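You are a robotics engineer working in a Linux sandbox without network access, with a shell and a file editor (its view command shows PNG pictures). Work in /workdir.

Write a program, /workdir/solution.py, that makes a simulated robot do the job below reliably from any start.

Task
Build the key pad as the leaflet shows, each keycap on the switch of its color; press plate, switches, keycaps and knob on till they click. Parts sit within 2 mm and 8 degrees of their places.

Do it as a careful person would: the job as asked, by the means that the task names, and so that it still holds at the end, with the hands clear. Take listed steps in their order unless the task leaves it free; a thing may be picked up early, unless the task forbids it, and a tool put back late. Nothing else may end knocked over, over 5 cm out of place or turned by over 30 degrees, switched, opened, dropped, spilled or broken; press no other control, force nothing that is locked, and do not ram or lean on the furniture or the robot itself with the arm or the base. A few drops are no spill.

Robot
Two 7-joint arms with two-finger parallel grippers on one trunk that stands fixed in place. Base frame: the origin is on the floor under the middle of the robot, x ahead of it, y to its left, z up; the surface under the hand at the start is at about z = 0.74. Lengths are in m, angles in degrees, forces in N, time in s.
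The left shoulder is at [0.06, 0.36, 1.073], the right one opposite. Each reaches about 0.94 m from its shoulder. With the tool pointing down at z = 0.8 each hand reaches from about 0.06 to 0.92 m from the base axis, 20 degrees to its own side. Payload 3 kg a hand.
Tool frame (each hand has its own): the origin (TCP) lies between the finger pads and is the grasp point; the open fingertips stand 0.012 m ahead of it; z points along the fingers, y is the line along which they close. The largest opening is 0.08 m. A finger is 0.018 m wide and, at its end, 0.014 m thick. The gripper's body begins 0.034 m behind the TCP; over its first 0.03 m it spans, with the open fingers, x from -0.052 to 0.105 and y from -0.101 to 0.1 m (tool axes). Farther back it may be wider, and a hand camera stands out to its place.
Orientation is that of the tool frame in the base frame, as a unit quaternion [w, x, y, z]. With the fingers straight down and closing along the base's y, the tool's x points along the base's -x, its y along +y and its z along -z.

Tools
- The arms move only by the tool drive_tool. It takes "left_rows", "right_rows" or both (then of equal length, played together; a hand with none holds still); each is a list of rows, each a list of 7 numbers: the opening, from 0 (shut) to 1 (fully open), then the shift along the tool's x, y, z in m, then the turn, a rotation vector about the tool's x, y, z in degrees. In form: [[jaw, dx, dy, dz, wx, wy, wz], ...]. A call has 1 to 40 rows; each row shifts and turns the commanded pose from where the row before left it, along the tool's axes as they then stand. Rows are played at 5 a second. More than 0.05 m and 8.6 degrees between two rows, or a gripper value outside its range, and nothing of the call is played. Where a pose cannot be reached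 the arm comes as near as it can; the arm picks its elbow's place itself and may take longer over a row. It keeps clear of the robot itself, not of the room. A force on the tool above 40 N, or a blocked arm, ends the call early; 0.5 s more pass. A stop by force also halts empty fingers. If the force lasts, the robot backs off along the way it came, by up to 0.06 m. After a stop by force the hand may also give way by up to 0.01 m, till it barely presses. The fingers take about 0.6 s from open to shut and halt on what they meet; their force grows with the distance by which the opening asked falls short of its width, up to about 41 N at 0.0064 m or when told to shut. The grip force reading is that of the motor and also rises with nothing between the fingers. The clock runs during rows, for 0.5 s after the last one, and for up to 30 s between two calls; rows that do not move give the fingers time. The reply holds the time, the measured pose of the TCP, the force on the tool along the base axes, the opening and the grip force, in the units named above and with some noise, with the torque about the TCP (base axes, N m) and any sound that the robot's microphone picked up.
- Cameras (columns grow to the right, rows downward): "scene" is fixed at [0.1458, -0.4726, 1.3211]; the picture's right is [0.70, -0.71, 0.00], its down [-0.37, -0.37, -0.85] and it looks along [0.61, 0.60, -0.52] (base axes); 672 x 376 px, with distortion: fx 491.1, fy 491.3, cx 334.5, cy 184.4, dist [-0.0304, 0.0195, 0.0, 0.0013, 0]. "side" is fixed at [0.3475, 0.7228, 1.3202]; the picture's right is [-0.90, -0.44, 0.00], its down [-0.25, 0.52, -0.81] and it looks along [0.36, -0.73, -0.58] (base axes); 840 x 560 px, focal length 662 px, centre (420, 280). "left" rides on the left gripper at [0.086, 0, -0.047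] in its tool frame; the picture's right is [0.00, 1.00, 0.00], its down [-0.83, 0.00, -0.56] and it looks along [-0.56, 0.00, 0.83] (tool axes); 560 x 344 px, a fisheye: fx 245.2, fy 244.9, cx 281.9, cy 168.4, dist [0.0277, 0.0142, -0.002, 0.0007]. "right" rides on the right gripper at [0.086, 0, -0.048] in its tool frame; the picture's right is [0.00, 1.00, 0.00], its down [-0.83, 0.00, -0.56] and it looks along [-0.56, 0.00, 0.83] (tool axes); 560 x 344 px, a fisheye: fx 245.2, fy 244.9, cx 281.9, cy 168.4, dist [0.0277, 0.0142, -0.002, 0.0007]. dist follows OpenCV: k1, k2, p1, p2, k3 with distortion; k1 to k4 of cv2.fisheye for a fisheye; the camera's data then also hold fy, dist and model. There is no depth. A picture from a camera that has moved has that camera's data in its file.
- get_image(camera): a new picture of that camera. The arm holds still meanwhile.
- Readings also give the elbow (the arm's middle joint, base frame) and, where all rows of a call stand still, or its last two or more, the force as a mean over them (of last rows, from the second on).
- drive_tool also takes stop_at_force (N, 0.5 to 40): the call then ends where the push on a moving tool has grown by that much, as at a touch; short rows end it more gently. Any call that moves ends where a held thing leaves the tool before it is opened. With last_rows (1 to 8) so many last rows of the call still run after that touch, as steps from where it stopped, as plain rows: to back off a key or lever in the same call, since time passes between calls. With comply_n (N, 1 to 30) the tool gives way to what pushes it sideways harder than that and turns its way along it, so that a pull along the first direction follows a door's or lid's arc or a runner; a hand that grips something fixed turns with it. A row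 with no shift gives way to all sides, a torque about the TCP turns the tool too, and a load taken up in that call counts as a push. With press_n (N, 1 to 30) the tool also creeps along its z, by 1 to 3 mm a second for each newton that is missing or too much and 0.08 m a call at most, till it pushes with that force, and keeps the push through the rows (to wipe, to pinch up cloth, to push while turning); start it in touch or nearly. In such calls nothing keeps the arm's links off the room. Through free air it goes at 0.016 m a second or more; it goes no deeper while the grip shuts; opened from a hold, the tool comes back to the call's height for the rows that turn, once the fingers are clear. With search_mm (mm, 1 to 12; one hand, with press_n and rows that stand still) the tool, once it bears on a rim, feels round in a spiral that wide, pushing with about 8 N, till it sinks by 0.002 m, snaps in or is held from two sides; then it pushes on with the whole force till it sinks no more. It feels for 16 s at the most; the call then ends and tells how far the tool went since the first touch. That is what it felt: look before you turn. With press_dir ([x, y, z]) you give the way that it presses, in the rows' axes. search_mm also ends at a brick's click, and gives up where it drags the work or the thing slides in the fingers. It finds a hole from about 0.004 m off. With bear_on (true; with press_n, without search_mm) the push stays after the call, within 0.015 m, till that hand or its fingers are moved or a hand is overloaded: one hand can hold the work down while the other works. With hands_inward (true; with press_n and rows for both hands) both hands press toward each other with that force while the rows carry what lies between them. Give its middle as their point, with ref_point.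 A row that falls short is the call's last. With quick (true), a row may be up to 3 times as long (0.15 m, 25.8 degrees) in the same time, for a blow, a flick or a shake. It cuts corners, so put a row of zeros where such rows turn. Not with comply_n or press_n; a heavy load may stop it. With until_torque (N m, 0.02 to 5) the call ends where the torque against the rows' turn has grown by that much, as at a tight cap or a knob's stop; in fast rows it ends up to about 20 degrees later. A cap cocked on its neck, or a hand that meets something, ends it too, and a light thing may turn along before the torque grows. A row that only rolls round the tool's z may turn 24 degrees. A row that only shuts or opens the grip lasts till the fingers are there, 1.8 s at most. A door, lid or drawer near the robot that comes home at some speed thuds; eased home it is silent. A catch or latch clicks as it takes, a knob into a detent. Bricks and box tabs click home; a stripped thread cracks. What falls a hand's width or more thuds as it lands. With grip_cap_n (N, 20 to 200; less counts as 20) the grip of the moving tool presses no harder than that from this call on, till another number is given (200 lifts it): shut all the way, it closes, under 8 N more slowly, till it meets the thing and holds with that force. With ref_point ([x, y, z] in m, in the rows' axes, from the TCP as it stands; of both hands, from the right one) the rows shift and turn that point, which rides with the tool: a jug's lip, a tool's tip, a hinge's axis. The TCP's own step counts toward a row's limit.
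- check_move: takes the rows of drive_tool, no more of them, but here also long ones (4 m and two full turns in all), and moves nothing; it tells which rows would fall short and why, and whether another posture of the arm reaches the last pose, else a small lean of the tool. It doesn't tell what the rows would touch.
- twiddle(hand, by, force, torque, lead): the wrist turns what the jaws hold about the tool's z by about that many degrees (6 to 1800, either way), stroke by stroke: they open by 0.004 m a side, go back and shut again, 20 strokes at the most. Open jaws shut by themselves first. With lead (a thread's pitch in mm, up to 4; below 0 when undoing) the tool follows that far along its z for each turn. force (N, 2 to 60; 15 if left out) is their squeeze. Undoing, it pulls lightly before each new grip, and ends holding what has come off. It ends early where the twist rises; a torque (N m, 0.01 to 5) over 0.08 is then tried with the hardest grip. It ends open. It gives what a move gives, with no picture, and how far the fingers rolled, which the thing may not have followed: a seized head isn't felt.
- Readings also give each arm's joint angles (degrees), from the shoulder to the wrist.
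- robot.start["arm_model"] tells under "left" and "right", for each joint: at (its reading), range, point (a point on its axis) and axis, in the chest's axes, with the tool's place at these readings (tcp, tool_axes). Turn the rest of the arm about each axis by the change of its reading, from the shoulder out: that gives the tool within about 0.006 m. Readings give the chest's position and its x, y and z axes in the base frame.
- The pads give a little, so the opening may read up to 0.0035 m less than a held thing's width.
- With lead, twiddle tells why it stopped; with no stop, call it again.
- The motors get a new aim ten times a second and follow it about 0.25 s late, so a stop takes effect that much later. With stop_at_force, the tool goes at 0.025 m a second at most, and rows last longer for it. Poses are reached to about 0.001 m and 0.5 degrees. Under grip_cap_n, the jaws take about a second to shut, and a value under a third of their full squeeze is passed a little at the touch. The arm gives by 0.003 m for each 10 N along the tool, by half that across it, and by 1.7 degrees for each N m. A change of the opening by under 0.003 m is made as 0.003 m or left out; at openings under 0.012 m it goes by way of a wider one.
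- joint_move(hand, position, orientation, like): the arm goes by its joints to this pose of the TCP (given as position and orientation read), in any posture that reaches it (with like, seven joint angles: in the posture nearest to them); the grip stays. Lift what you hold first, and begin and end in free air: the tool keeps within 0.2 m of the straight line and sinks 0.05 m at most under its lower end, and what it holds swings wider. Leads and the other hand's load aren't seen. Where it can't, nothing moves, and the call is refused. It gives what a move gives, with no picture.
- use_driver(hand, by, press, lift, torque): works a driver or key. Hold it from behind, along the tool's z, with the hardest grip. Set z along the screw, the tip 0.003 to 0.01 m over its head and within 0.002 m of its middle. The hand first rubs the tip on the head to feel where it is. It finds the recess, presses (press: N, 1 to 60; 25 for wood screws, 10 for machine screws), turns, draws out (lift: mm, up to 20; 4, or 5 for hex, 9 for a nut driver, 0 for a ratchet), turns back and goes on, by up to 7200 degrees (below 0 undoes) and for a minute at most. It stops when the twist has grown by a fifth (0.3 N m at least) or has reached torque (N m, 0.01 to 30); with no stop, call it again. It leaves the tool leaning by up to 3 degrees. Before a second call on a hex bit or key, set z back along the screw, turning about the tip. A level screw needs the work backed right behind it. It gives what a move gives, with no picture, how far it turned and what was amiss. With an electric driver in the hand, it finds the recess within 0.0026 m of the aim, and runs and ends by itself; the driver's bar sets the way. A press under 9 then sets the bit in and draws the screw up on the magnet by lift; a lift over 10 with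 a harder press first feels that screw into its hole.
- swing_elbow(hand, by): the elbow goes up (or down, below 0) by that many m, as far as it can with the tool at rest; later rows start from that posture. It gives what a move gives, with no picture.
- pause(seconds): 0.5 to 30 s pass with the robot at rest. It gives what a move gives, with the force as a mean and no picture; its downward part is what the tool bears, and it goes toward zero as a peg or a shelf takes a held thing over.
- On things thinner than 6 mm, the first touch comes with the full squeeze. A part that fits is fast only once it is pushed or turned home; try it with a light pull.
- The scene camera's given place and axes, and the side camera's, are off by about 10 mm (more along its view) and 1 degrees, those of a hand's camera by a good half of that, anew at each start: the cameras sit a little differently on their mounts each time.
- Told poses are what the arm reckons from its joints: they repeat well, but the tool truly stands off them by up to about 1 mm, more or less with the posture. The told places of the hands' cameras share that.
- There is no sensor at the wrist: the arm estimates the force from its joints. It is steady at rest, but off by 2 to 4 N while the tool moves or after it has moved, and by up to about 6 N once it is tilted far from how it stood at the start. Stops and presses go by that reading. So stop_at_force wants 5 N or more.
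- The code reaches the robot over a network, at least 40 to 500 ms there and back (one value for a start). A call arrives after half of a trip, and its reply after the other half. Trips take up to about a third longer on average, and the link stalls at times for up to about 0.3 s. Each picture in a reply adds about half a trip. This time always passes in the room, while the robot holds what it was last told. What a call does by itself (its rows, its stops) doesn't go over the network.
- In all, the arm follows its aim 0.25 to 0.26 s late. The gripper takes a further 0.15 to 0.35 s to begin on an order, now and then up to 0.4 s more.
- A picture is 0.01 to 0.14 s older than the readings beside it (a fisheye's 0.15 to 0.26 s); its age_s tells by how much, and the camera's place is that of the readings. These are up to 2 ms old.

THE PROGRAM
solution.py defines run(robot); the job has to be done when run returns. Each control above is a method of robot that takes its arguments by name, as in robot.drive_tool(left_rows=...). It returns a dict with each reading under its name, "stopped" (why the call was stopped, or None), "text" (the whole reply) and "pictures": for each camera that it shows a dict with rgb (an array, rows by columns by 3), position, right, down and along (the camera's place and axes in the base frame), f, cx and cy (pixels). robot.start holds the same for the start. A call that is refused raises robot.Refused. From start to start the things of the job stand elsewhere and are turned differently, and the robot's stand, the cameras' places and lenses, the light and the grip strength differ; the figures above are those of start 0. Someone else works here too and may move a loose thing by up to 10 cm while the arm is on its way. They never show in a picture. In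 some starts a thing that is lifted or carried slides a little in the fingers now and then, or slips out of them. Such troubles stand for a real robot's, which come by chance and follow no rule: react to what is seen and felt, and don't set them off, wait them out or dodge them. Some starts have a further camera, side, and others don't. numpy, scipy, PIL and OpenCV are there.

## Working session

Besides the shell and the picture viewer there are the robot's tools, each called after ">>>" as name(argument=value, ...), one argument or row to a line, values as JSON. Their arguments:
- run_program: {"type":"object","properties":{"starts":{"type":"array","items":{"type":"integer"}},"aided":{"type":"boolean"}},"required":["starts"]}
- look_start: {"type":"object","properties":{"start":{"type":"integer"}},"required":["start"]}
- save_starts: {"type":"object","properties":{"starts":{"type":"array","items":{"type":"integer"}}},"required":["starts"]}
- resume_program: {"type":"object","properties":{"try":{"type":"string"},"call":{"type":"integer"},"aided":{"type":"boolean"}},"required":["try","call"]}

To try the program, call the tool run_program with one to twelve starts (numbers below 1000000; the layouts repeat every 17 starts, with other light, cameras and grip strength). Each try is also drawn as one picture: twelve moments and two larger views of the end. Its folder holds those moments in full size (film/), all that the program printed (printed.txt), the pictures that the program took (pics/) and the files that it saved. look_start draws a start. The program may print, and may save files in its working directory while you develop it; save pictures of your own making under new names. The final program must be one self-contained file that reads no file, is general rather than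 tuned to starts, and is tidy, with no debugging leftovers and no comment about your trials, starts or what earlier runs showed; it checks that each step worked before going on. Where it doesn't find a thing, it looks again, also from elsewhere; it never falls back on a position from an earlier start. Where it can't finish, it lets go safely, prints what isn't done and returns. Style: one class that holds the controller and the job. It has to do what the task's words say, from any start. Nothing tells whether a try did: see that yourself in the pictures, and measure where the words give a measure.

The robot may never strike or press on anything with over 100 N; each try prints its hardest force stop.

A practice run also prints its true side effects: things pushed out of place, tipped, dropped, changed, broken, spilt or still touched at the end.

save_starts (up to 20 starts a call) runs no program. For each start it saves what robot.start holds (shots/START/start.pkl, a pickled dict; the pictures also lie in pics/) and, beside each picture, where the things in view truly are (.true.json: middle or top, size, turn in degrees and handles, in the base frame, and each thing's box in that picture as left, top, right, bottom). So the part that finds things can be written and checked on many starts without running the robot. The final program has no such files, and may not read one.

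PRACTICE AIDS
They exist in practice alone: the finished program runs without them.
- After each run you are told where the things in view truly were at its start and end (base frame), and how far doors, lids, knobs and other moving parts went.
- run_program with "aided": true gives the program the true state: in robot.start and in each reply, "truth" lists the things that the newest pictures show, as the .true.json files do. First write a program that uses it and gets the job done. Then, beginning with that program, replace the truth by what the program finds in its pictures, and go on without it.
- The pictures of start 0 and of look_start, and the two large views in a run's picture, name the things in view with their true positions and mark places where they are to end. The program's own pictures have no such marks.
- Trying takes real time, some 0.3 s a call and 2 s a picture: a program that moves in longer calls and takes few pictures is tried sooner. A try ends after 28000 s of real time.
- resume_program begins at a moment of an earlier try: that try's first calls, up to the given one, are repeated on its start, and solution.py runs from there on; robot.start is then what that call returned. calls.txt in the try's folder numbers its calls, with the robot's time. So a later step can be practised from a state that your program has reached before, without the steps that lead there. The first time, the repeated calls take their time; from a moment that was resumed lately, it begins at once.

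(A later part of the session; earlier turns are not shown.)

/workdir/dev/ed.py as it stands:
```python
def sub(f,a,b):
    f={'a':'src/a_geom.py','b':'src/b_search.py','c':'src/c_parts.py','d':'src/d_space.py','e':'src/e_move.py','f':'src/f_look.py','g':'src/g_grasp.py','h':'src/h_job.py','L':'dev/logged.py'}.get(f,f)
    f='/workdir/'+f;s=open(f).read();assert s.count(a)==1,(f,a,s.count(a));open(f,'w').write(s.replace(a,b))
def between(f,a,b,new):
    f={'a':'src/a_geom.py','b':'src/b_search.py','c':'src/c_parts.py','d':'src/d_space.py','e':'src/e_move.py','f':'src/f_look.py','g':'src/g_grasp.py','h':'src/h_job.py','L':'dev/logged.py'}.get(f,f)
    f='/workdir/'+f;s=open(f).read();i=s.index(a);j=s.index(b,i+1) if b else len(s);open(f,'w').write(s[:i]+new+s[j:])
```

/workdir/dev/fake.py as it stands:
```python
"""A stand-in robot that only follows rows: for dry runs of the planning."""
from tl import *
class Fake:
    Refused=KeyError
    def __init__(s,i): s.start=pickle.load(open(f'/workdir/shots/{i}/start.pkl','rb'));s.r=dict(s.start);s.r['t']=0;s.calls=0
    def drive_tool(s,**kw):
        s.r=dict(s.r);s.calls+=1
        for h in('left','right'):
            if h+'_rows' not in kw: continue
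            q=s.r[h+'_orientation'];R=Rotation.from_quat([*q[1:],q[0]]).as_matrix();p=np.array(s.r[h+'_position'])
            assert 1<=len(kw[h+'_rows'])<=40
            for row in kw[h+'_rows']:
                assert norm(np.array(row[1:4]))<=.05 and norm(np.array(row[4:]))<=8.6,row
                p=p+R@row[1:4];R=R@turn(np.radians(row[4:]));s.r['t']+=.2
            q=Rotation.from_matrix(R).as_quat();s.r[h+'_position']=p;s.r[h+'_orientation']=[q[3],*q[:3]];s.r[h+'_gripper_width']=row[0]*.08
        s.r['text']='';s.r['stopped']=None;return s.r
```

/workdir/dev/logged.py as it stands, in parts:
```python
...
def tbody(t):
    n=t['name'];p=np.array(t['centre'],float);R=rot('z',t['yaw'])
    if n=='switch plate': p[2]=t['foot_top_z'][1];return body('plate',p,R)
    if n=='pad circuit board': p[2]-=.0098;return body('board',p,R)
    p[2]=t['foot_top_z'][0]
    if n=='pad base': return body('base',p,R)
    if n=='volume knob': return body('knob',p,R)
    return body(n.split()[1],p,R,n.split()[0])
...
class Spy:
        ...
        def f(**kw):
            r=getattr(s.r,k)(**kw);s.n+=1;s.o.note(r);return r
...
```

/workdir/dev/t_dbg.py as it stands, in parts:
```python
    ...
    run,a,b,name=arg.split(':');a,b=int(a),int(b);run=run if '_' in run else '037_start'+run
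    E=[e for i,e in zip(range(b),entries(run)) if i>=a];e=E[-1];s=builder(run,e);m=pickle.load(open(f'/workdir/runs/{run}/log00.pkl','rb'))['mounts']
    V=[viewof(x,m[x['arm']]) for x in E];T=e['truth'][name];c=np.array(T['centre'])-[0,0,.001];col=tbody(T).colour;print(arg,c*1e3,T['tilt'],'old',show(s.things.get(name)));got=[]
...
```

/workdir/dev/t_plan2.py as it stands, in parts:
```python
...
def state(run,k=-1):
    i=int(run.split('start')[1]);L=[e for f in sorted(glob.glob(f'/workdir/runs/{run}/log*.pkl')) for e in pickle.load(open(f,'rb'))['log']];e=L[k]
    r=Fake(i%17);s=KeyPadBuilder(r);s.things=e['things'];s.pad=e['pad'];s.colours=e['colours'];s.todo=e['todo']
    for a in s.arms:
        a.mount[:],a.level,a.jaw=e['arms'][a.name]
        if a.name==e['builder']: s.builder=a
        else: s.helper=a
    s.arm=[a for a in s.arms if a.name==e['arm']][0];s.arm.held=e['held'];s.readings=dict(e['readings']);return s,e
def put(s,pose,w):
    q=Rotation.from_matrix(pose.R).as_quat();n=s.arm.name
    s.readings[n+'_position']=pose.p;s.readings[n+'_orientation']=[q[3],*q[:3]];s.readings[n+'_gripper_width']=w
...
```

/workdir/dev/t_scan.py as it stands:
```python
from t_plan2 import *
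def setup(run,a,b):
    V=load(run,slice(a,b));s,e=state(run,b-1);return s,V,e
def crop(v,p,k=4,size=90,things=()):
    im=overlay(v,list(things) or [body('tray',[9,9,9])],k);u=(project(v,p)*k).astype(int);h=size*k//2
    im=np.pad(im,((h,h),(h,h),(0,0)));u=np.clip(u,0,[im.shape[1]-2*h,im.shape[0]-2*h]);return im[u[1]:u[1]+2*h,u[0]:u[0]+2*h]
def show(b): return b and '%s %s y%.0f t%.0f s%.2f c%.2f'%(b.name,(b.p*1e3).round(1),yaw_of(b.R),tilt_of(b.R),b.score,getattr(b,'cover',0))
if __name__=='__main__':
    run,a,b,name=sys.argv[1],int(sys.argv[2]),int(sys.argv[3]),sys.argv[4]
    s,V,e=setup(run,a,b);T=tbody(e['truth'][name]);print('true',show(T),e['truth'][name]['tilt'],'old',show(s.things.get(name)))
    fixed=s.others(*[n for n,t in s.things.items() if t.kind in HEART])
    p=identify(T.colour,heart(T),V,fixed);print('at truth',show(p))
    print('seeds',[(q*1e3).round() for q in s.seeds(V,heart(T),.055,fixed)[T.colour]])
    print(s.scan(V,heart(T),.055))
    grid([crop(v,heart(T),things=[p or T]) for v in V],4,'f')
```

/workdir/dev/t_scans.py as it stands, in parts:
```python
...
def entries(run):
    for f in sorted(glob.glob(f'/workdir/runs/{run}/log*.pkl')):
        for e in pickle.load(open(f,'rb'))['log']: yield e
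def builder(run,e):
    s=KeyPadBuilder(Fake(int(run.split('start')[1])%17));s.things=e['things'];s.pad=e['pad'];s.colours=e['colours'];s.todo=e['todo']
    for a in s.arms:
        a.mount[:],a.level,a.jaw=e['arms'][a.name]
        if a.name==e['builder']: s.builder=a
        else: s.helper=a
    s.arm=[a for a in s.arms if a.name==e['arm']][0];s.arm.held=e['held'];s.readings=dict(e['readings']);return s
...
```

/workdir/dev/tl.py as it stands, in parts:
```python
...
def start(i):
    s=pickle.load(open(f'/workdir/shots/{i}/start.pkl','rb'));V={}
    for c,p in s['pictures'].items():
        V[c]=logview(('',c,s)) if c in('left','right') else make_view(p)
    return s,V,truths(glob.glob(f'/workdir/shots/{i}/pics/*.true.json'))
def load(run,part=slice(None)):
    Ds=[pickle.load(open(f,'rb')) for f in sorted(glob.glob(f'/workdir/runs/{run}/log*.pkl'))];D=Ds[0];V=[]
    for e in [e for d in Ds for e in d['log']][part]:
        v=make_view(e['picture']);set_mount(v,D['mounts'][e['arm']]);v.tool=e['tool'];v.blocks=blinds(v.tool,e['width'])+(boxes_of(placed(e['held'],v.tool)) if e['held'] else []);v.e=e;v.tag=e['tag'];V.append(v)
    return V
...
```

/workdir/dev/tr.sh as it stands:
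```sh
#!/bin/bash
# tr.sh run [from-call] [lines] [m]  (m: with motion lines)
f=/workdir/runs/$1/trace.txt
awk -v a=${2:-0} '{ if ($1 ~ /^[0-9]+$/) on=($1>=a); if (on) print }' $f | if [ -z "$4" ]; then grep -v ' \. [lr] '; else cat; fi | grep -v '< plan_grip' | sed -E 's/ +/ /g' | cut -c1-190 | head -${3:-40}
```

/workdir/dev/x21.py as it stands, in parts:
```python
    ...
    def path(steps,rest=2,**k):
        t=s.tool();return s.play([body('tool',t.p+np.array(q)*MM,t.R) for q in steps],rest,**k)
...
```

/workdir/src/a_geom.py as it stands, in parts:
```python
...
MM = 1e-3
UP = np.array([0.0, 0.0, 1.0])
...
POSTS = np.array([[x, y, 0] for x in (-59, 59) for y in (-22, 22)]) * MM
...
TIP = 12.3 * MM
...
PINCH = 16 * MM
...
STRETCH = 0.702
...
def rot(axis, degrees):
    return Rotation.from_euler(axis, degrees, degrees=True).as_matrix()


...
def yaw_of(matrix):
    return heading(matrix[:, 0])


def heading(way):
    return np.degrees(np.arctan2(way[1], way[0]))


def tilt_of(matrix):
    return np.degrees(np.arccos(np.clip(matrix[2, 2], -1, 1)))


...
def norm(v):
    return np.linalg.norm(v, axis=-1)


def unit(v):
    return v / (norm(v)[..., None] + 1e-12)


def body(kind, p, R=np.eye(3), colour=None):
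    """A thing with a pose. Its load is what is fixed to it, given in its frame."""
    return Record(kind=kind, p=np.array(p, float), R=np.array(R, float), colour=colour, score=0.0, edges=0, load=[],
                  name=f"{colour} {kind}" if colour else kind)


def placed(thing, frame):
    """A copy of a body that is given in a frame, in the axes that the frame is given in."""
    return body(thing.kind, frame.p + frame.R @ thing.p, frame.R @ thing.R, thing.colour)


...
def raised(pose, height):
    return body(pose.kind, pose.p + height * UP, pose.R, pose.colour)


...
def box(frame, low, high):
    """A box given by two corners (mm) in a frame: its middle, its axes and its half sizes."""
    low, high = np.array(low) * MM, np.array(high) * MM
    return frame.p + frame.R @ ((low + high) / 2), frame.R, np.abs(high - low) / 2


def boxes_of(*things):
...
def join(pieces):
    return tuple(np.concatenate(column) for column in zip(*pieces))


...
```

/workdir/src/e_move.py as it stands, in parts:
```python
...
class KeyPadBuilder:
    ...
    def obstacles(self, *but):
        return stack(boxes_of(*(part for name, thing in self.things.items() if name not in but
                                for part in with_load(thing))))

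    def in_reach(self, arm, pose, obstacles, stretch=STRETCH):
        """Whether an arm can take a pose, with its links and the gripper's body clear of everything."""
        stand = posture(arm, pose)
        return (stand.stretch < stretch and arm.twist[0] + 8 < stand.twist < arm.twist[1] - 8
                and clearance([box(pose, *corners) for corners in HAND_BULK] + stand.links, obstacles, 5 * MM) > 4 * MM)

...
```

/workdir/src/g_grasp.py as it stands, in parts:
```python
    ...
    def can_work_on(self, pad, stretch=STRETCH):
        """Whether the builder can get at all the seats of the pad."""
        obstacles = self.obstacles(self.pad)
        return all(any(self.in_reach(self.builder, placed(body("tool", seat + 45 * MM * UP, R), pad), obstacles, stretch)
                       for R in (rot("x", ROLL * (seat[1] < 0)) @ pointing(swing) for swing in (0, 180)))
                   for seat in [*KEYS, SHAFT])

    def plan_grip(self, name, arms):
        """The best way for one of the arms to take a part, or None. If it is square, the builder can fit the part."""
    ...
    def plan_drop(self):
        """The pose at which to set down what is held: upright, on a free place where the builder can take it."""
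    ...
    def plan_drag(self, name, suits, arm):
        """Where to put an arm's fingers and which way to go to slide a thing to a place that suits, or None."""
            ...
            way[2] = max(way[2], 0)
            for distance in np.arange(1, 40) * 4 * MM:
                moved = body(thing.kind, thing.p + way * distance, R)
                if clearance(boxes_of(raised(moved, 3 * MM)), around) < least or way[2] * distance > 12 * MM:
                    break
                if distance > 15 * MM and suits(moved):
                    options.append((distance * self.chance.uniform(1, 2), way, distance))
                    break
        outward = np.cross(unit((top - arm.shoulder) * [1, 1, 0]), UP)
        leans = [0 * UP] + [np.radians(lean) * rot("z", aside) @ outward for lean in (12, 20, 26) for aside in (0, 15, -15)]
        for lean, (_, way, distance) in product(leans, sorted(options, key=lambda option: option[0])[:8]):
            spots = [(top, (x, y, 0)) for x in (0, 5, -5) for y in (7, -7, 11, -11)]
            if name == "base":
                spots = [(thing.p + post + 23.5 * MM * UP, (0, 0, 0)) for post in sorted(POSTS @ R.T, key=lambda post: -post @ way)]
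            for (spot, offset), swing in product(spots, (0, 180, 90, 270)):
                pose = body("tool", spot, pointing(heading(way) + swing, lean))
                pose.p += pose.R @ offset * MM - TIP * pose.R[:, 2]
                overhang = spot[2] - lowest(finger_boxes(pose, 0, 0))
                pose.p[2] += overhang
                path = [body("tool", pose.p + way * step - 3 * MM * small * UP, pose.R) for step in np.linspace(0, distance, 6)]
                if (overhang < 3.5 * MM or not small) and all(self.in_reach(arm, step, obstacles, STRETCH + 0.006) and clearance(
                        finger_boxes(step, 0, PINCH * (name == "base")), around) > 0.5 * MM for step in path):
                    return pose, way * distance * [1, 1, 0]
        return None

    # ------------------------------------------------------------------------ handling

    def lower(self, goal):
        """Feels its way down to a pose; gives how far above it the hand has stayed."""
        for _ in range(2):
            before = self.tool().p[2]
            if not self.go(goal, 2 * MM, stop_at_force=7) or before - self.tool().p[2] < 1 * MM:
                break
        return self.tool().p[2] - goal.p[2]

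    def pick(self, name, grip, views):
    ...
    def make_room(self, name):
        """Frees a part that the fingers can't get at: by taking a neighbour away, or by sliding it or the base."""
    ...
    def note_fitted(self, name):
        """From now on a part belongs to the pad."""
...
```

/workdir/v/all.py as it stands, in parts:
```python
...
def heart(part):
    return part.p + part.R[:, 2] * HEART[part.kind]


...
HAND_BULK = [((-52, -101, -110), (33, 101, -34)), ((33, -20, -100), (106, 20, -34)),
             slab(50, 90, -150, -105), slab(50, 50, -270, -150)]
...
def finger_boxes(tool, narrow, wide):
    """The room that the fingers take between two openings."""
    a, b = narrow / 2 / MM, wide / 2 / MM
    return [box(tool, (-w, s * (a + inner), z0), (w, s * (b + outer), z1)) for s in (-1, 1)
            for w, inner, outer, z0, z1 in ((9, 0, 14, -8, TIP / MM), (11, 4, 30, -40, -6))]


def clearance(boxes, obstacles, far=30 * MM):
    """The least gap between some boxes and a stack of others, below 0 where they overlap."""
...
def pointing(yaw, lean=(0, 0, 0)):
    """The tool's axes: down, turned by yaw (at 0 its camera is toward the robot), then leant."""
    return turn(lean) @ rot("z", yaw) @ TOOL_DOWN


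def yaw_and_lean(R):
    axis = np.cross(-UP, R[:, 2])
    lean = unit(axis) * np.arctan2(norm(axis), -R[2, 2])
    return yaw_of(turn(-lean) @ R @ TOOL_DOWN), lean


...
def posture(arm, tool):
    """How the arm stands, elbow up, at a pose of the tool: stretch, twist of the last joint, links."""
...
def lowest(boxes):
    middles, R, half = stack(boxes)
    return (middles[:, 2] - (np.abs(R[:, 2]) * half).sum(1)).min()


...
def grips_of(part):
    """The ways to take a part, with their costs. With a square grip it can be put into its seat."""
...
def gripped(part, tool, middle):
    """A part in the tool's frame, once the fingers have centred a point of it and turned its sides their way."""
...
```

>>> resume_program(
  try="041_start2",
  call=215,
  aided=true,
)

```text
start 2: the program ran to its end; ended at 720 s after 128 calls; force stops 2, the hardest at 41 N; side effects: pad board is still touched; picture: runs/044_start2/film.png
truly, at the start (base frame, m): pad base middle [0.667, 0.123, 0.754], turned -30.0 degrees; pad circuit board middle [0.745, 0.308, 0.767], turned 49.0 degrees; switch plate middle [0.64, 0.329, 0.757], turned -91.0 degrees; red switch middle [0.8, 0.004, 0.748], turned -34.0 degrees; yellow switch middle [0.639, -0.155, 0.752], turned 155.0 degrees; blue switch middle [0.805, -0.185, 0.748], turned 155.0 degrees; green switch middle [0.595, -0.055, 0.752], turned 2.0 degrees; orange switch middle [0.606, -0.104, 0.752], turned 84.0 degrees; purple switch middle [0.72, -0.129, 0.752], turned 122.0 degrees; red keycap middle [0.602, -0.155, 0.749], turned -9.0 degrees; yellow keycap middle [0.776, -0.144, 0.749], turned 27.0 degrees; blue keycap middle [0.781, -0.038, 0.749], turned 0.0 degrees; green keycap middle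 [0.659, -0.033, 0.749], turned -125.0 degrees; orange keycap middle [0.808, -0.087, 0.745], turned -3.0 degrees; purple keycap middle [0.725, -0.048, 0.749], turned 89.0 degrees; volume knob middle [0.657, -0.108, 0.752], turned -114.0 degrees
truly, at the end (base frame, m): pad base middle [0.73, 0.202, 0.792], turned -30.0 degrees; pad circuit board middle [0.733, 0.199, 0.807], turned -30.0 degrees; switch plate middle [0.529, 0.122, 0.741], turned -59.0 degrees; red switch middle [0.8, 0.004, 0.748], turned -34.0 degrees; yellow switch middle [0.639, -0.155, 0.752], turned 155.0 degrees; blue switch middle [0.805, -0.185, 0.748], turned 155.0 degrees; green switch middle [0.595, -0.055, 0.752], turned 2.0 degrees; orange switch middle [0.606, -0.104, 0.752], turned 84.0 degrees; purple switch middle [0.72, -0.129, 0.752], turned 122.0 degrees; red keycap middle [0.602, -0.155, 0.749], turned -9.0 degrees; yellow keycap middle [0.776, -0.144, 0.749], turned 27.0 degrees; blue keycap middle [0.781, -0.038, 0.749], turned 0.0 degrees; green keycap middle [0.659, -0.033, 0.749], turned -125.0 degrees; orange keycap middle [0.808, -0.087, 0.745], turned -3.0 degrees; purple keycap middle [0.725, -0.048, 0.749], turned 89.0 degrees; volume knob middle [0.657, -0.108, 0.752], turned -114.0 degrees
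25 base is not to be seen.
76 base is not to be seen.
128 base is not to be seen.
calls 128 todo ['board', 'plate']
```

```bash
cd /workdir && cat > solution.py <<'E'
def run(robot):
    for k in range(9):
        d=robot.drive_tool(left_rows=[[0,0,0,.001,0,0,0],[0]*7,[0]*7])
        r=robot.get_image(camera='left');T={t['name']:t for t in r['truth']}
        print(d['left_position'],d['left_ft_force'],[(T[n]['centre'],T[n]['yaw'],T[n]['tilt']) for n in('pad circuit board','switch plate') if n in T],'snap' in d['text'])
E
```

```text
(no output)
```

>>> resume_program(
  try="041_start2",
  call=78,
  aided=true,
)

```text
start 2: the program ran to its end; ended at 179 s after 18 calls; force stops 0; side effects: pad plate is still touched; picture: runs/045_start2/film.png
truly, at the start (base frame, m): pad base middle [0.667, 0.123, 0.754], turned -30.0 degrees; pad circuit board middle [0.745, 0.308, 0.767], turned 49.0 degrees; switch plate middle [0.64, 0.329, 0.757], turned -91.0 degrees; red switch middle [0.8, 0.004, 0.748], turned -34.0 degrees; yellow switch middle [0.639, -0.155, 0.752], turned 155.0 degrees; blue switch middle [0.805, -0.185, 0.748], turned 155.0 degrees; green switch middle [0.595, -0.055, 0.752], turned 2.0 degrees; orange switch middle [0.606, -0.104, 0.752], turned 84.0 degrees; purple switch middle [0.72, -0.129, 0.752], turned 122.0 degrees; red keycap middle [0.602, -0.155, 0.749], turned -9.0 degrees; yellow keycap middle [0.776, -0.144, 0.749], turned 27.0 degrees; blue keycap middle [0.781, -0.038, 0.749], turned 0.0 degrees; green keycap middle [0.659, -0.033, 0.749], turned -125.0 degrees; orange keycap middle [0.808, -0.087, 0.745], turned -3.0 degrees; purple keycap middle [0.725, -0.048, 0.749], turned 89.0 degrees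; volume knob middle [0.657, -0.108, 0.752], turned -114.0 degrees
truly, at the end (base frame, m): pad base middle [0.667, 0.123, 0.754], turned -30.0 degrees; pad circuit board middle [0.668, 0.123, 0.77], turned -30.0 degrees; switch plate middle [0.668, 0.123, 0.764], turned -30.0 degrees; red switch middle [0.8, 0.004, 0.748], turned -34.0 degrees; yellow switch middle [0.639, -0.155, 0.752], turned 155.0 degrees; blue switch middle [0.805, -0.185, 0.748], turned 155.0 degrees; green switch middle [0.595, -0.055, 0.752], turned 2.0 degrees; orange switch middle [0.606, -0.104, 0.752], turned 84.0 degrees; purple switch middle [0.72, -0.129, 0.752], turned 122.0 degrees; red keycap middle [0.602, -0.155, 0.749], turned -9.0 degrees; yellow keycap middle [0.776, -0.144, 0.749], turned 27.0 degrees; blue keycap middle [0.781, -0.038, 0.749], turned 0.0 degrees; green keycap middle [0.659, -0.033, 0.749], turned -125.0 degrees; orange keycap middle [0.808, -0.087, 0.745], turned -3.0 degrees; purple keycap middle [0.725, -0.048, 0.749], turned 89.0 degrees; volume knob middle [0.657, -0.108, 0.752], turned -114.0 degrees
[0.6681, 0.1226, 0.7754] [-0.8, -1.3, -1.2] [([0.667, 0.123, 0.77], -29.0, 0), ([0.668, 0.123, 0.767], -30.0, 1)] False
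[0.6682, 0.1226, 0.7742] [-0.6, -1.5, -0.3] [([0.667, 0.123, 0.77], -29.0, 0), ([0.667, 0.123, 0.766], -30.0, 1)] False
[0.6682, 0.1226, 0.7743] [-0.5, -1.4, -0.2] [([0.667, 0.123, 0.77], -29.0, 0), ([0.667, 0.123, 0.766], -30.0, 1)] False
[0.6679, 0.1226, 0.7728] [0.2, -0.4, 0.4] [([0.667, 0.123, 0.77], -29.0, 0), ([0.668, 0.123, 0.765], -30.0, 1)] False
[0.6681, 0.1226, 0.7726] [0.3, -0.4, 2.4] [([0.667, 0.123, 0.77], -29.0, 0), ([0.668, 0.123, 0.765], -30.0, 0)] False
[0.6681, 0.1225, 0.7724] [-0.3, -0.3, 4.5] [([0.667, 0.123, 0.77], -29.0, 0), ([0.668, 0.123, 0.764], -30.0, 0)] False
[0.6681, 0.1225, 0.7723] [-1.5, 0.2, 7.0] [([0.667, 0.123, 0.77], -29.0, 0), ([0.668, 0.123, 0.764], -30.0, 0)] False
[0.6682, 0.1225, 0.7723] [-1.4, 0.2, 6.6] [([0.668, 0.123, 0.77], -30.0, 0), ([0.668, 0.123, 0.764], -30.0, 0)] False
[0.6681, 0.1226, 0.7722] [-2.6, 0.7, 9.0] [([0.668, 0.123, 0.77], -30.0, 0), ([0.668, 0.123, 0.764], -30.0, 0)] False
```

```bash
cd /workdir/dev; ./tr.sh 041_start6 500 60 | cut -c1-170; cat > t_why.py <<'E'
"""t_why.py run pic name: why grips fail"""
from t_scans import *
from t_scan import show
run=sys.argv[1];E=list(entries(run));e=E[int(sys.argv[2])];s=builder(run,e);n=sys.argv[3];part=s.things[n];print(show(part),s.builder.name)
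for k,t in s.things.items(): print('  ',k,(t.p*1e3).round(),round(yaw_of(t.R)),end=';')
print();ob=s.obstacles(n);around=s.obstacles(n,'table');out=[]
for g in grips_of(part):
    pose=body('tool',g.p,g.R);f=finger_boxes(pose,g.width-2*MM,g.span+3*MM);fc=clearance(f,around)*1e3
    if fc<.6 or lowest(f)<.7396: continue
    for arm in s.arms:
        st=posture(arm,pose)
        if st.stretch<.715 and arm.twist[0]+8<st.twist<arm.twist[1]-8:
            h=clearance([box(pose,*c) for c in HAND_BULK],ob)*1e3;L=[round(clearance([l],ob)*1e3) for l in st.links]
            out.append((round(min(h,*L)),arm.name,round(st.stretch,3),round(yaw_and_lean(g.R)[0]),round(180-tilt_of(g.R)),'hand %.0f'%h,L,'fing %.1f'%fc))
seen=set()
for o in sorted(out,key=lambda o:-o[0]):
    if o[1:2]+o[3:5] not in seen and len(seen)<10: print(o)
    seen.add(o[1:2]+o[3:5])
E
python t_why.py 041_start6 -1 "yellow keycap"
```

```text
 503 85 1060 < track left tray True <tray [710.73 94.12 738.56] y-0.1 t0.2 s0.96> (0.0s)
 503 85 1060 < scan 
 <red keycap [686.09 62.03 742.06] y11.2 t0.0 s0.94> true [-1.09 -0.03 1.94] t0
 <orange keycap [687.1 124.62 742.28] y-0.4 t0.0 s1.00> true [-1.1 0.38 1.72] t0
 <yellow keycap [629.1 22.57 741.77] y33.2 t0.0 s0.87> true [-0.1 0.43 2.23] t0
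 <blue keycap [624.53 76.47 742.12] y57.7 t0.0 s0.89> true [-0.53 0.53 1.88] t0
 <purple keycap [746.32 107.01 748.74] y68.9 t19.8 s0.51> true [ 2.68 7.99 -4.74] t0 (12.9s)
 503 85 1060 < inspect (13.0s)
 503 85 1060 < is_seated red keycap False (0.0s)
 503 85 1060 > pick [red keycap, <grip right sq1 c2.4 o26.0 [686.09 62.03 756.46] y101 l0>, [<>, <>]]
 513 86 1089 < pick None <red keycap [ 0.43 0. 13.8 ] y-90.0 t179.9 s0.00> (0.1s)
 513 86 1089 > insert []
 513 86 1089 > line_up []
 515 87 1092 < check_hold [<red keycap [ 5.2 1.19 12.98] y-92.8 t173.8 s0.00>, 0.8205] <red keycap [ 0.43 0. 13.8 ] y-90.0 t179.9 s0.00> true [-0.56 0.53 14.7 ] t0 (0.1s)
 515 87 1092 < track plate True <plate [716.19 -97.12 763.79] y-74.1 t0.2 s0.87> (0.1s)
 515 87 1092 < line_up <tool [719.93 -55.15 784.27] y-74.1 t179.7 s0.00> (0.2s)
 515 87 1092 > feel_in [<tool [719.93 -55.15 784.27] y-74.1 t179.7 s0.00>, 0.007, 0.0026]
 524 87 1109 < feel_in True (0.0s)
 524 87 1109 > push [<tool [719.93 -55.15 784.27] y-74.1 t179.7 s0.00>]
 530 87 1116 < push True (0.0s)
 532 87 1120 > take [yellow keycap]
 534 87 1127 > inspect [yellow keycap, -30.66]
 538 89 1134 < track left tray True <tray [709.98 94.6 739.71] y-0.0 t0.2 s0.99> (0.0s)
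 538 89 1134 < scan 
 <yellow keycap [628.05 22.95 743.86] y33.8 t0.0 s0.93> true [0.95 0.05 0.14] t0
 <blue keycap [623.41 76.63 743.94] y57.5 t0.0 s1.00> true [0.59 0.37 0.06] t0 (5.6s)
 538 89 1134 < inspect (5.7s)
 538 89 1134 > make_room [yellow keycap]
 538 89 1134 > take [blue keycap]
 539 89 1147 > inspect [blue keycap, -32.48]
 544 91 1156 < track left tray True <tray [710.74 94.29 738.66] y-0.1 t0.0 s0.99> (0.0s)
 544 91 1156 < scan 
 <orange keycap [687.16 124.3 742.15] y-0.4 t0.0 s0.98> true [-1.16 0.7 1.85] t0
 <yellow keycap [629.44 22.41 742.4 ] y33.5 t0.0 s0.98> true [-0.44 0.59 1.6 ] t0
 <blue keycap [624.78 76.22 742.51] y57.5 t0.0 s1.00> true [-0.78 0.78 1.49] t0 (3.6s)
 544 91 1156 < inspect (3.7s)
 544 91 1156 > pick [blue keycap, <grip right sq0 c28.7 o26.0 [631.9 71.67 759.61] y-33 l26>, [<>, <>]]
 554 92 1177 < pick None <blue keycap [ 0.11 -0. 18.87] y90.0 t154.0 s0.00> (0.1s)
 554 92 1177 > set_down []
 554 92 1177 < plan_drop <tool [687.84 42.56 760.34] y117.3 t154.0 s0.00> (0.9s)
 558 92 1187 > take [yellow keycap]
 560 92 1195 > inspect [yellow keycap, -30.66]
 564 94 1202 < track left tray True <tray [710.4 94.98 739.79] y-0.1 t0.0 s0.97> (0.0s)
 564 94 1202 < scan 
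 <yellow keycap [628.27 22.91 744.08] y33.4 t0.0 s0.83> true [ 0.73 0.09 -0.08] t0
 <blue keycap [683.67 50.65 743.5 ] y28.1 t0.0 s0.95> true [0.33 0.35 0.5 ] t0 (6.9s)
 564 94 1202 < inspect (7.0s)
 564 94 1202 > make_room [yellow keycap]
 564 94 1202 > drag [yellow keycap, f, left]
 564 94 1202 < plan_drag yellow keycap None (0.7s)
 564 94 1202 < drag False (0.7s)
 564 94 1202 > drag [yellow keycap, f, right]
 564 94 1202 < plan_drag yellow keycap None (0.6s)
 564 94 1202 < drag False (0.6s)
 564 94 1202 > drag [yellow keycap, f, left]
 564 94 1202 < plan_drag yellow keycap None (1.2s)
 564 94 1202 < drag False (1.2s)
 564 94 1202 > drag [yellow keycap, f, right]
 564 94 1202 < plan_drag yellow keycap None (1.2s)
 564 94 1202 < drag False (1.2s)
yellow keycap [628.   22.8 744.3] y34 t0 s0.77 c0.00 right
   table [  0.   0. 740.] 0;   leaflet [557. -77. 740.] 88;   left tray [710.  95. 740.] 0;   right tray [ 713. -323.  742.] 7;   plate [716. -97. 764.] -74;   knob [711. 163. 743.] 63;   green keycap [759. 167. 743.] 24;   purple keycap [746. 107. 749.] 69;   orange keycap [687. 124. 742.] 0;   yellow keycap [628.  23. 744.] 34;   blue keycap [683.  51. 744.] 28;
```

```bash
cd /workdir/dev && cat > t_drag.py <<'E'
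from t_scans import *
run=sys.argv[1];E=list(entries(run));e=E[int(sys.argv[2])];s=builder(run,e);n=sys.argv[3]
cnt=Counter();f=s.in_reach
def ir(*a):
    r=f(*a);cnt['reach',r]+=1;return r
s.in_reach=ir
def drag(name,suits,arm):
  def su(m):
    r=suits(m);cnt['suits',bool(r)]+=1;return r
  cnt.clear();t=time.time();r=s.plan_drag(n,su,arm);print(arm.name,r and (r[0].p*1e3,yaw_and_lean(r[0].R),r[1]*1e3),'%.1fs'%(time.time()-t),dict(cnt));return False
s.drag=drag;s.take=print
try: s.make_room(n)
except RuntimeError as x: print(x)
E
python t_drag.py 041_start6 -1 "yellow keycap"
```

```text
left None 0.7s {('suits', False): 467, ('suits', True): 4, ('reach', np.False_): 936}
right None 0.6s {('suits', False): 467, ('suits', True): 4, ('reach', np.False_): 804}
left None 1.1s {('suits', False): 265, ('suits', True): 14, ('reach', np.False_): 1728}
right None 1.2s {('suits', False): 265, ('suits', True): 14, ('reach', np.False_): 1792}
there is no way to take hold of the yellow keycap
```

```bash
cd /workdir/dev && cat > t_far2.py <<'E'
from t_scans import *
run=sys.argv[1];E=list(entries(run));e=E[-1];s=builder(run,e);n=sys.argv[2];part=s.things[n]
ob=s.obstacles(n);out=[]
for arm in s.arms:
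 for l in (0,10,15,20,25,30):
  out=[]
  for d,yaw in product(range(-180,180,15) if l else [0],range(0,360,15)):
    way=rot('z',d)[:,0];R=pointing(yaw,np.radians(l)*np.cross(way,UP))
    pose=body('tool',heart(part)-TIP*R[:,2],R);pose.p[2]+=.750-lowest(finger_boxes(pose,0,0))
    st=posture(arm,pose)
    if st.stretch<.716 and arm.twist[0]+8<st.twist<arm.twist[1]-8:
        h=[round(clearance([box(pose,*c)],ob)*1e3) for c in HAND_BULK];k=[round(clearance([x],ob)*1e3) for x in st.links]
        out.append((min(h+k),arm.name,l,d,yaw,round(float(st.stretch),3),h,k))
  ok=[o for o in out if o[0]>4]
  print(max(out),len(ok),sorted({o[3] for o in ok}))
E
python t_far2.py 041_start6 "yellow keycap"
```

```text
(-10, 'left', 0, 0, 345, 0.582, [26, -10, 30, 30], [11, -10, 30]) 0 []
(30, 'left', 10, -135, 180, 0.592, [30, 30, 30, 30], [30, 30, 30]) 105 [-180, -165, -150, -135, -120, -105, -90, 135, 150, 165]
(27, 'left', 15, -180, 315, 0.63, [27, 30, 30, 30], [30, 30, 30]) 112 [-180, -165, -150, -135, -120, -105, -90, -75, 135, 150, 165]
(22, 'left', 20, 165, 315, 0.655, [22, 30, 30, 30], [30, 30, 30]) 110 [-180, -165, -150, -135, -120, -105, -90, 120, 135, 150, 165]
(20, 'left', 25, -135, 45, 0.615, [20, 30, 30, 30], [30, 30, 30]) 80 [-180, -165, -150, -135, -120, -105, -90, 120, 135, 150, 165]
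(15, 'left', 30, -135, 45, 0.623, [15, 30, 30, 30], [30, 30, 30]) 29 [-180, -165, -150, -135, -120, -105, 135, 150, 165]
(-15, 'right', 0, 0, 345, 0.606, [26, -10, 30, 30], [12, -15, 30]) 0 []
(21, 'right', 10, -180, 180, 0.637, [21, 27, 30, 30], [30, 24, 30]) 95 [-180, -165, -150, 90, 105, 120, 135, 150, 165]
(27, 'right', 15, -180, 315, 0.653, [27, 30, 30, 30], [30, 30, 30]) 110 [-180, -165, -150, -135, 90, 105, 120, 135, 150, 165]
(22, 'right', 20, 165, 315, 0.658, [22, 30, 30, 30], [30, 30, 30]) 97 [-180, -165, -150, -135, 90, 105, 120, 135, 150, 165]
(15, 'right', 25, 150, 315, 0.654, [15, 30, 30, 30], [30, 30, 30]) 73 [-180, -165, -150, -135, 90, 105, 120, 135, 150, 165]
(11, 'right', 30, 150, 315, 0.665, [11, 30, 30, 30], [30, 30, 30]) 14 [-180, 105, 120, 135, 150, 165]
```

View /workdir/runs/041_start6/film.png

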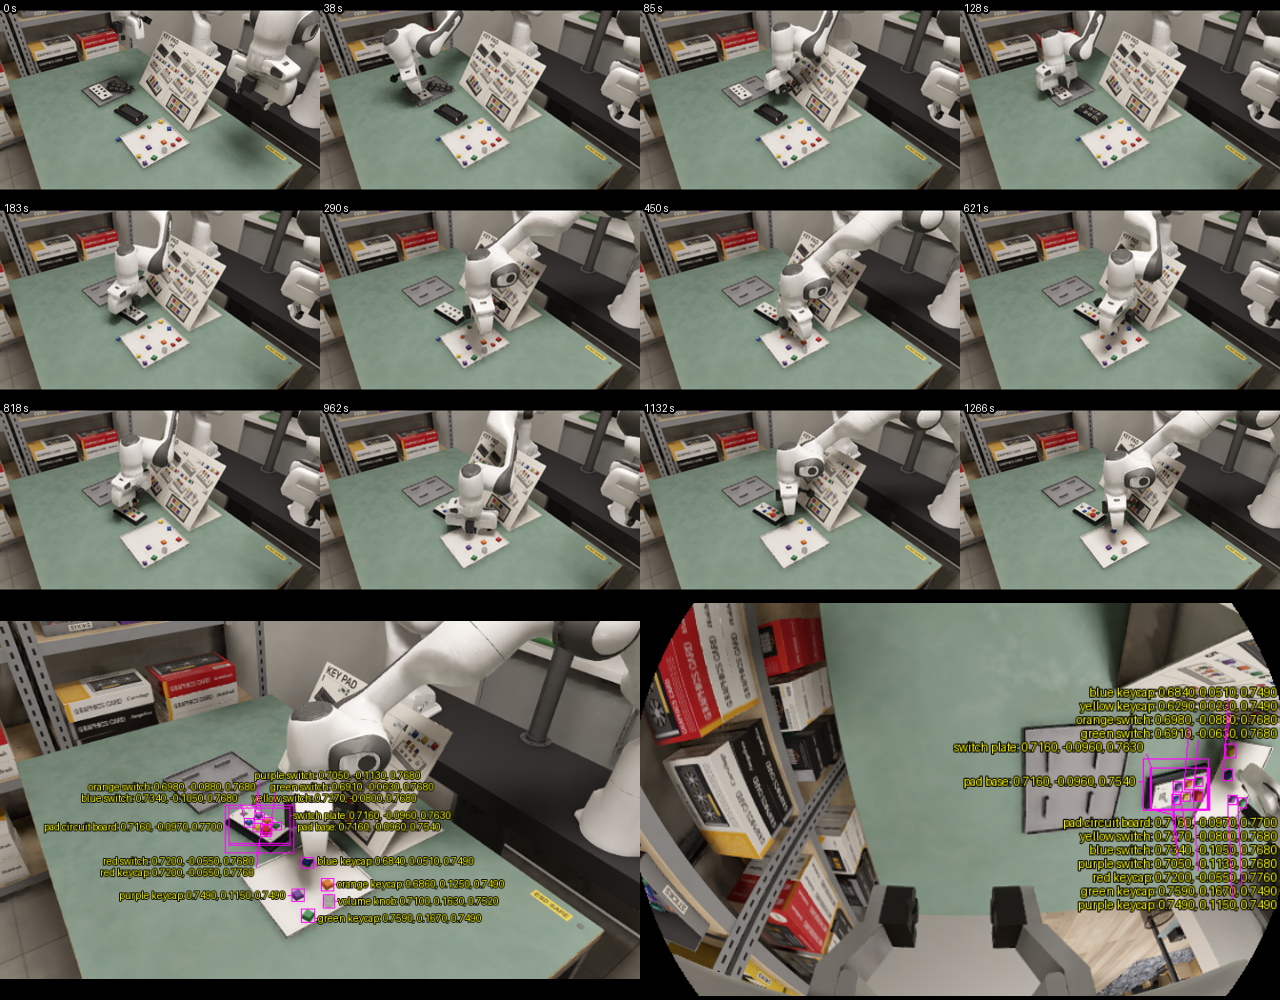

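```bash
cd /workdir/dev && python - <<'E'
from ed import *
between('g','''        outward = np.cross(unit((top - arm.shoulder)''','''    # ------------------------------------------------------------------------ handling''','''        spots = [(top, (x, y, 0)) for x in (0, 5, -5) for y in (7, -7, 11, -11)]
        if name == "base":
            spots = [(thing.p + post + 23.5 * MM * UP, (0, 0, 0)) for post in POSTS @ R.T]
        outward, jaw = heading(top - arm.shoulder), PINCH * (name == "base")

        def is_clear(pose, way):
            pose = body("tool", pose.p + way - 3 * MM * small * UP, pose.R)
            return (clearance(finger_boxes(pose, 0, jaw), around, MM) > 0.5 * MM
                    and self.in_reach(arm, pose, obstacles, STRETCH + 0.006))

        leans = [(0, 0), *product((10, 18, 26), (0, 15, -15, 45, -45, 90, -90, 135, -135, 180))]
        for (lean, aside), swing in product(leans, (0, 180, 90, 270, 45, 135, 225, 315)):
            R = pointing(outward + swing, -np.radians(lean) * rot("z", outward + aside)[:, 1])
            poses = [body("tool", spot + R @ offset * MM - TIP * R[:, 2], R) for spot, offset in spots]
            overhangs = [spots[0][0][2] - lowest(finger_boxes(pose, 0, 0)) for pose in poses]
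            poses = [raised(pose, overhang) for pose, overhang in zip(poses, overhangs) if overhang < 3.5 * MM or not small]
            poses = [pose for pose in poses if is_clear(pose, 0)]
            for _, way, distance in sorted(options, key=lambda option: option[0]):
                for pose in sorted(poses, key=lambda pose: -pose.p @ way * (name == "base")):
                    if all(is_clear(pose, way * step) for step in np.linspace(distance, 0, 5, endpoint=False)):
                        return pose, way * distance * [1, 1, 0]
        return None

''')
sub('g','''        spots = [(top, (x, y, 0)) for x in (0, 5, -5) for y in (7, -7, 11, -11)]
''','''        if not options:
            return None
        spots = [(top, (x, y, 0)) for x in (0, 5, -5) for y in (7, -7, 11, -11)]
''')
E
python t_drag.py 041_start6 -1 "yellow keycap";python t_drag.py 037_start1 -1 "purple switch"; cat t_plan2.py | head -50
```

```text
left (array([635.361,  28.294, 767.098]), (np.float64(149.305871709574), array([-0.169, -0.043,  0.   ])), array([26.374, 53.892,  0.   ])) 0.3s {('suits', False): 467, ('suits', True): 4, ('reach', np.False_): 246, ('reach', True): 6}
right (array([629.497,  29.518, 766.705]), (np.float64(33.98732651166322), array([ 0.145,  0.098, -0.   ])), array([26.374, 53.892,  0.   ])) 0.3s {('suits', False): 467, ('suits', True): 4, ('reach', np.False_): 233, ('reach', np.True_): 6}
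left (array([635.361,  28.294, 767.098]), (np.float64(149.305871709574), array([-0.169, -0.043,  0.   ])), array([-5.189, 15.135,  0.   ])) 0.2s {('suits', False): 265, ('suits', True): 14, ('reach', np.False_): 247, ('reach', True): 6}
right (array([629.497,  29.518, 766.705]), (np.float64(33.98732651166322), array([ 0.145,  0.098, -0.   ])), array([ 7.685, 39.255,  0.   ])) 0.2s {('suits', False): 265, ('suits', True): 14, ('reach', np.False_): 240, ('reach', np.True_): 6}
there is no way to take hold of the yellow keycap
right None 0.8s {('suits', False): 577, ('suits', True): 3, ('reach', np.False_): 1440}
left None 0.8s {('suits', False): 577, ('suits', True): 3, ('reach', np.False_): 1440}
right None 0.7s {('suits', False): 396, ('suits', True): 14, ('reach', np.False_): 1440}
left None 0.7s {('suits', False): 396, ('suits', True): 14, ('reach', np.False_): 1440}
there is no way to take hold of the purple switch
from fake import *
def state(run,k=-1):
    i=int(run.split('start')[1]);L=[e for f in sorted(glob.glob(f'/workdir/runs/{run}/log*.pkl')) for e in pickle.load(open(f,'rb'))['log']];e=L[k]
    r=Fake(i%17);s=KeyPadBuilder(r);s.things=e['things'];s.pad=e['pad'];s.colours=e['colours'];s.todo=e['todo']
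    for a in s.arms:
        a.mount[:],a.level,a.jaw=e['arms'][a.name]
        if a.name==e['builder']: s.builder=a
        else: s.helper=a
    s.arm=[a for a in s.arms if a.name==e['arm']][0];s.arm.held=e['held'];s.readings=dict(e['readings']);return s,e
def put(s,pose,w):
    q=Rotation.from_matrix(pose.R).as_quat();n=s.arm.name
    s.readings[n+'_position']=pose.p;s.readings[n+'_orientation']=[q[3],*q[:3]];s.readings[n+'_gripper_width']=w
if __name__=='__main__':
  for run in sys.argv[1:]:
    s,e=state(run);t0=time.time();out=[]
    for n,t in e['truth'].items():
        if n not in s.things and n in s.todo: b=tbody(t);b.score=1;s.things[n]=b
    if not s.can_work_on(s.things['base'],STRETCH+.006):
        s.arm=s.builder;around=s.obstacles('base','table');p=s.plan_drag('base',lambda b:s.can_work_on(b,STRETCH-.01) and clearance(boxes_of(b),around)>.01);out.append('BASE %s'%(p and p[1]*1e3))
        if p: s.things['base'].p+=p[1]
    for n in list(s.todo):
        o=n[:2]+n.split()[-1][0]+':'
        if n not in s.things: out.append(o+'?');s.things[n]=body(n.split()[-1],[0,0,0],colour=n.split()[0]);s.note_fitted(n);continue
        for step in range(4):
            g=s.plan_grip(n,s.arms)
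            if not g: o+='--';break
            o+='%s%.0f'%('Q' if g.square else 'B' if g.arm is s.builder else 'H',g.cost)
            if g.square: break
            s.arm=g.arm;s.arm.held=gripped(s.things.pop(n),g.pose,g.middle);put(s,raised(g.pose,.024),g.width-.0015);t1=time.time()
            try: pose=s.plan_drop();s.things[n]=placed(s.arm.held,pose);o+='(%.0f,%.0f,%.0f%s)'%(*s.things[n].p*1e3-[0,0,740],' %.0fs'%(time.time()-t1) if time.time()-t1>3 else '')
            except RuntimeError: o+='!NOPLACE';s.things[n]=placed(s.arm.held,g.pose);break
            finally: s.arm.held=None
        if ':Q' not in o or g.cost>8: out.append(o)
        s.note_fitted(n)
    print(run[4:],' '.join(out),'%.0fs'%(time.time()-t0),flush=True)
```

```bash
cd /workdir/dev && python - <<'E'
from ed import *
sub('g','for x in (0, 5, -5) for y in (7, -7, 11, -11)]','for x in (0, 4, -4, 7, -7) for y in (7, -7, 11, -11)]')
E
cat > t_all.py <<'E'
"""all layouts: the chain of grips, drops and drags for every small part, from logged states + truth"""
from t_plan2 import *
import os
def latest(i):
    for run in sorted(os.listdir('/workdir/runs'),reverse=True):
        if 'start' in run and int(run.split('start')[1])%17==i and run[:3] in('033','035','037','041') and os.path.exists(f'/workdir/runs/{run}/log00.pkl'): return run
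for i in map(int,sys.argv[1:]):
    run=latest(i)
    if not run: print(i,'no log');continue
    L=pickle.load(open(f'/workdir/runs/{run}/log00.pkl','rb'))['log'];k=next(k for k,e in enumerate(L) if len(e['todo'])>1)
    s,e=state(run,k);t0=time.time();out=[];del L
    T={}
    for f in glob.glob(f'/workdir/shots/{i}/pics/*.true.json'):
        j=json.load(open(f))
        for t in (j if isinstance(j,list) else j['things']): b=tbody(t);b.score=1;T[b.name]=b
    for n in s.todo[2:]:
        if n in T: s.things[n]=T[n]
    if not s.can_work_on(s.things['base'],STRETCH+.006):
        s.arm=s.builder;around=s.obstacles('base','table');p=s.plan_drag('base',lambda b:s.can_work_on(b,STRETCH-.01) and clearance(boxes_of(b),around)>.01,s.builder);out.append('BASE %s'%(p and p[1]*1e3))
        if p: s.things['base'].p+=p[1]
    s.note_fitted('board');s.note_fitted('plate')
    def move(n):
        g=s.plan_grip(n,s.arms);s.arm=g.arm;s.arm.held=gripped(s.things.pop(n),g.pose,g.middle);put(s,raised(g.pose,.024),g.width-.0015)
        try: pose=s.plan_drop();s.things[n]=placed(s.arm.held,pose);s.things[n].score=1;o.append('%s%.0f'%('B' if g.arm is s.builder else 'H',g.cost)+('<%s>'%n[:3] if n!=s.todo[0] else ''))
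        except RuntimeError: o.append('!NOPLACE');s.things[n]=placed(s.arm.held,g.pose)
        finally: s.arm.held=None
    def drag(n,suits,arm):
        p=s.plan_drag(n,suits,arm)
        if p: s.things[n].p+=p[1];o.append('DRAG%.0f'%(norm(p[1])*1e3))
        return bool(p)
    s.take=move;s.drag=drag
    for n in list(s.todo):
        o=[n[:2]+n.split()[-1][0]+':']
        if n not in s.things: out.append(o[0]+'?');s.things[n]=body(n.split()[-1],[0,0,0],colour=n.split()[0]);s.note_fitted(n);continue
        for step in range(6):
            g=s.plan_grip(n,s.arms)
            if g and g.square: break
            try: move(n) if g else s.make_room(n)
            except RuntimeError: o.append('STUCK');break
        else: o.append('LOOP')
        if len(o)>1: out.append(''.join(o))
        s.note_fitted(n)
    print(i,' '.join(out),'%.0fs'%(time.time()-t0),flush=True)
E
(timeout 560 python t_all.py 0 1 2 3 4 5 6 7 8 > ../v/a1.txt 2>&1 & timeout 560 python t_all.py 9 10 11 12 13 14 15 16 > ../v/a2.txt 2>&1; wait); cat ../v/a1.txt ../v/a2.txt
```

```text
0 bls:H33 pus:B29 rek:B32 yek:B26 blk:H28 puk:B24 7s
1 yes:H30 bls:H28 grs:H30 ors:H29 pus:H29 rek:B23 yek:H31 blk:B23 grk:B24 ork:DRAG40B28B22 puk:B25 knk:B23B21 17s
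2 res:B36 bls:H29 pus:B23 rek:DRAG100B23 yek:H37 blk:B24 ork:H30 9s
3 BASE [-23.159  -6.297   0.   ] res:B25B21B21B21B21B21LOOP yes:B24B21B21B21B21B21LOOP bls:B23B21B21B21B21B21LOOP rek:DRAG28 grk:B23 knk:B25 22s
4 blk:B24 2s
5 bls:B28 grs:H27 ors:B27 pus:B28 rek:B27 yek:B22 grk:B25 ork:B22 puk:B26 knk:B23 12s
6 res:B24B22 yes:H30 bls:H47 ors:B23 pus:H30 rek:H30 yek:H45 blk:B28 grk:H35 ork:B23 puk:H28 knk:B24 15s
7 res:H30 yes:B26 grs:B23 rek:H35 yek:B27 grk:B23 ork:B24 knk:B24 9s
8 pus:B26 rek:H44 yek:B30 5s
9 yes:B22 bls:B23 ors:H38 pus:B25 yek:B25 blk:B33 grk:DRAG56 puk:B33 11s
10 res:B24 yes:B27 bls:B28 grs:H33 ors:H30 pus:H30 yek:B23B22 blk:B24 grk:B24 ork:H41 puk:H34 knk:B27B21 17s
11 res:B23 yes:H29 bls:B23 grs:H33 ors:H30 pus:H33 rek:H38 yek:H29 blk:H29 ork:B27B22 knk:B24 53s
12 yes:H29 bls:H27 grs:H29 pus:H28 yek:B29 blk:B23 grk:B34 ork:H37 puk:B25 knk:B24 11s
13 res:B23 yes:B30 bls:B27 pus:B25 yek:B38 grk:B39 ork:DRAG148 10s
14 bls:B23 ors:H45 pus:H46 rek:H28 yek:H36 ork:B29 knk:B22 11s
15 no log
16 yes:B31 pus:B40 yek:B25 grk:B32 puk:B24 10s
```

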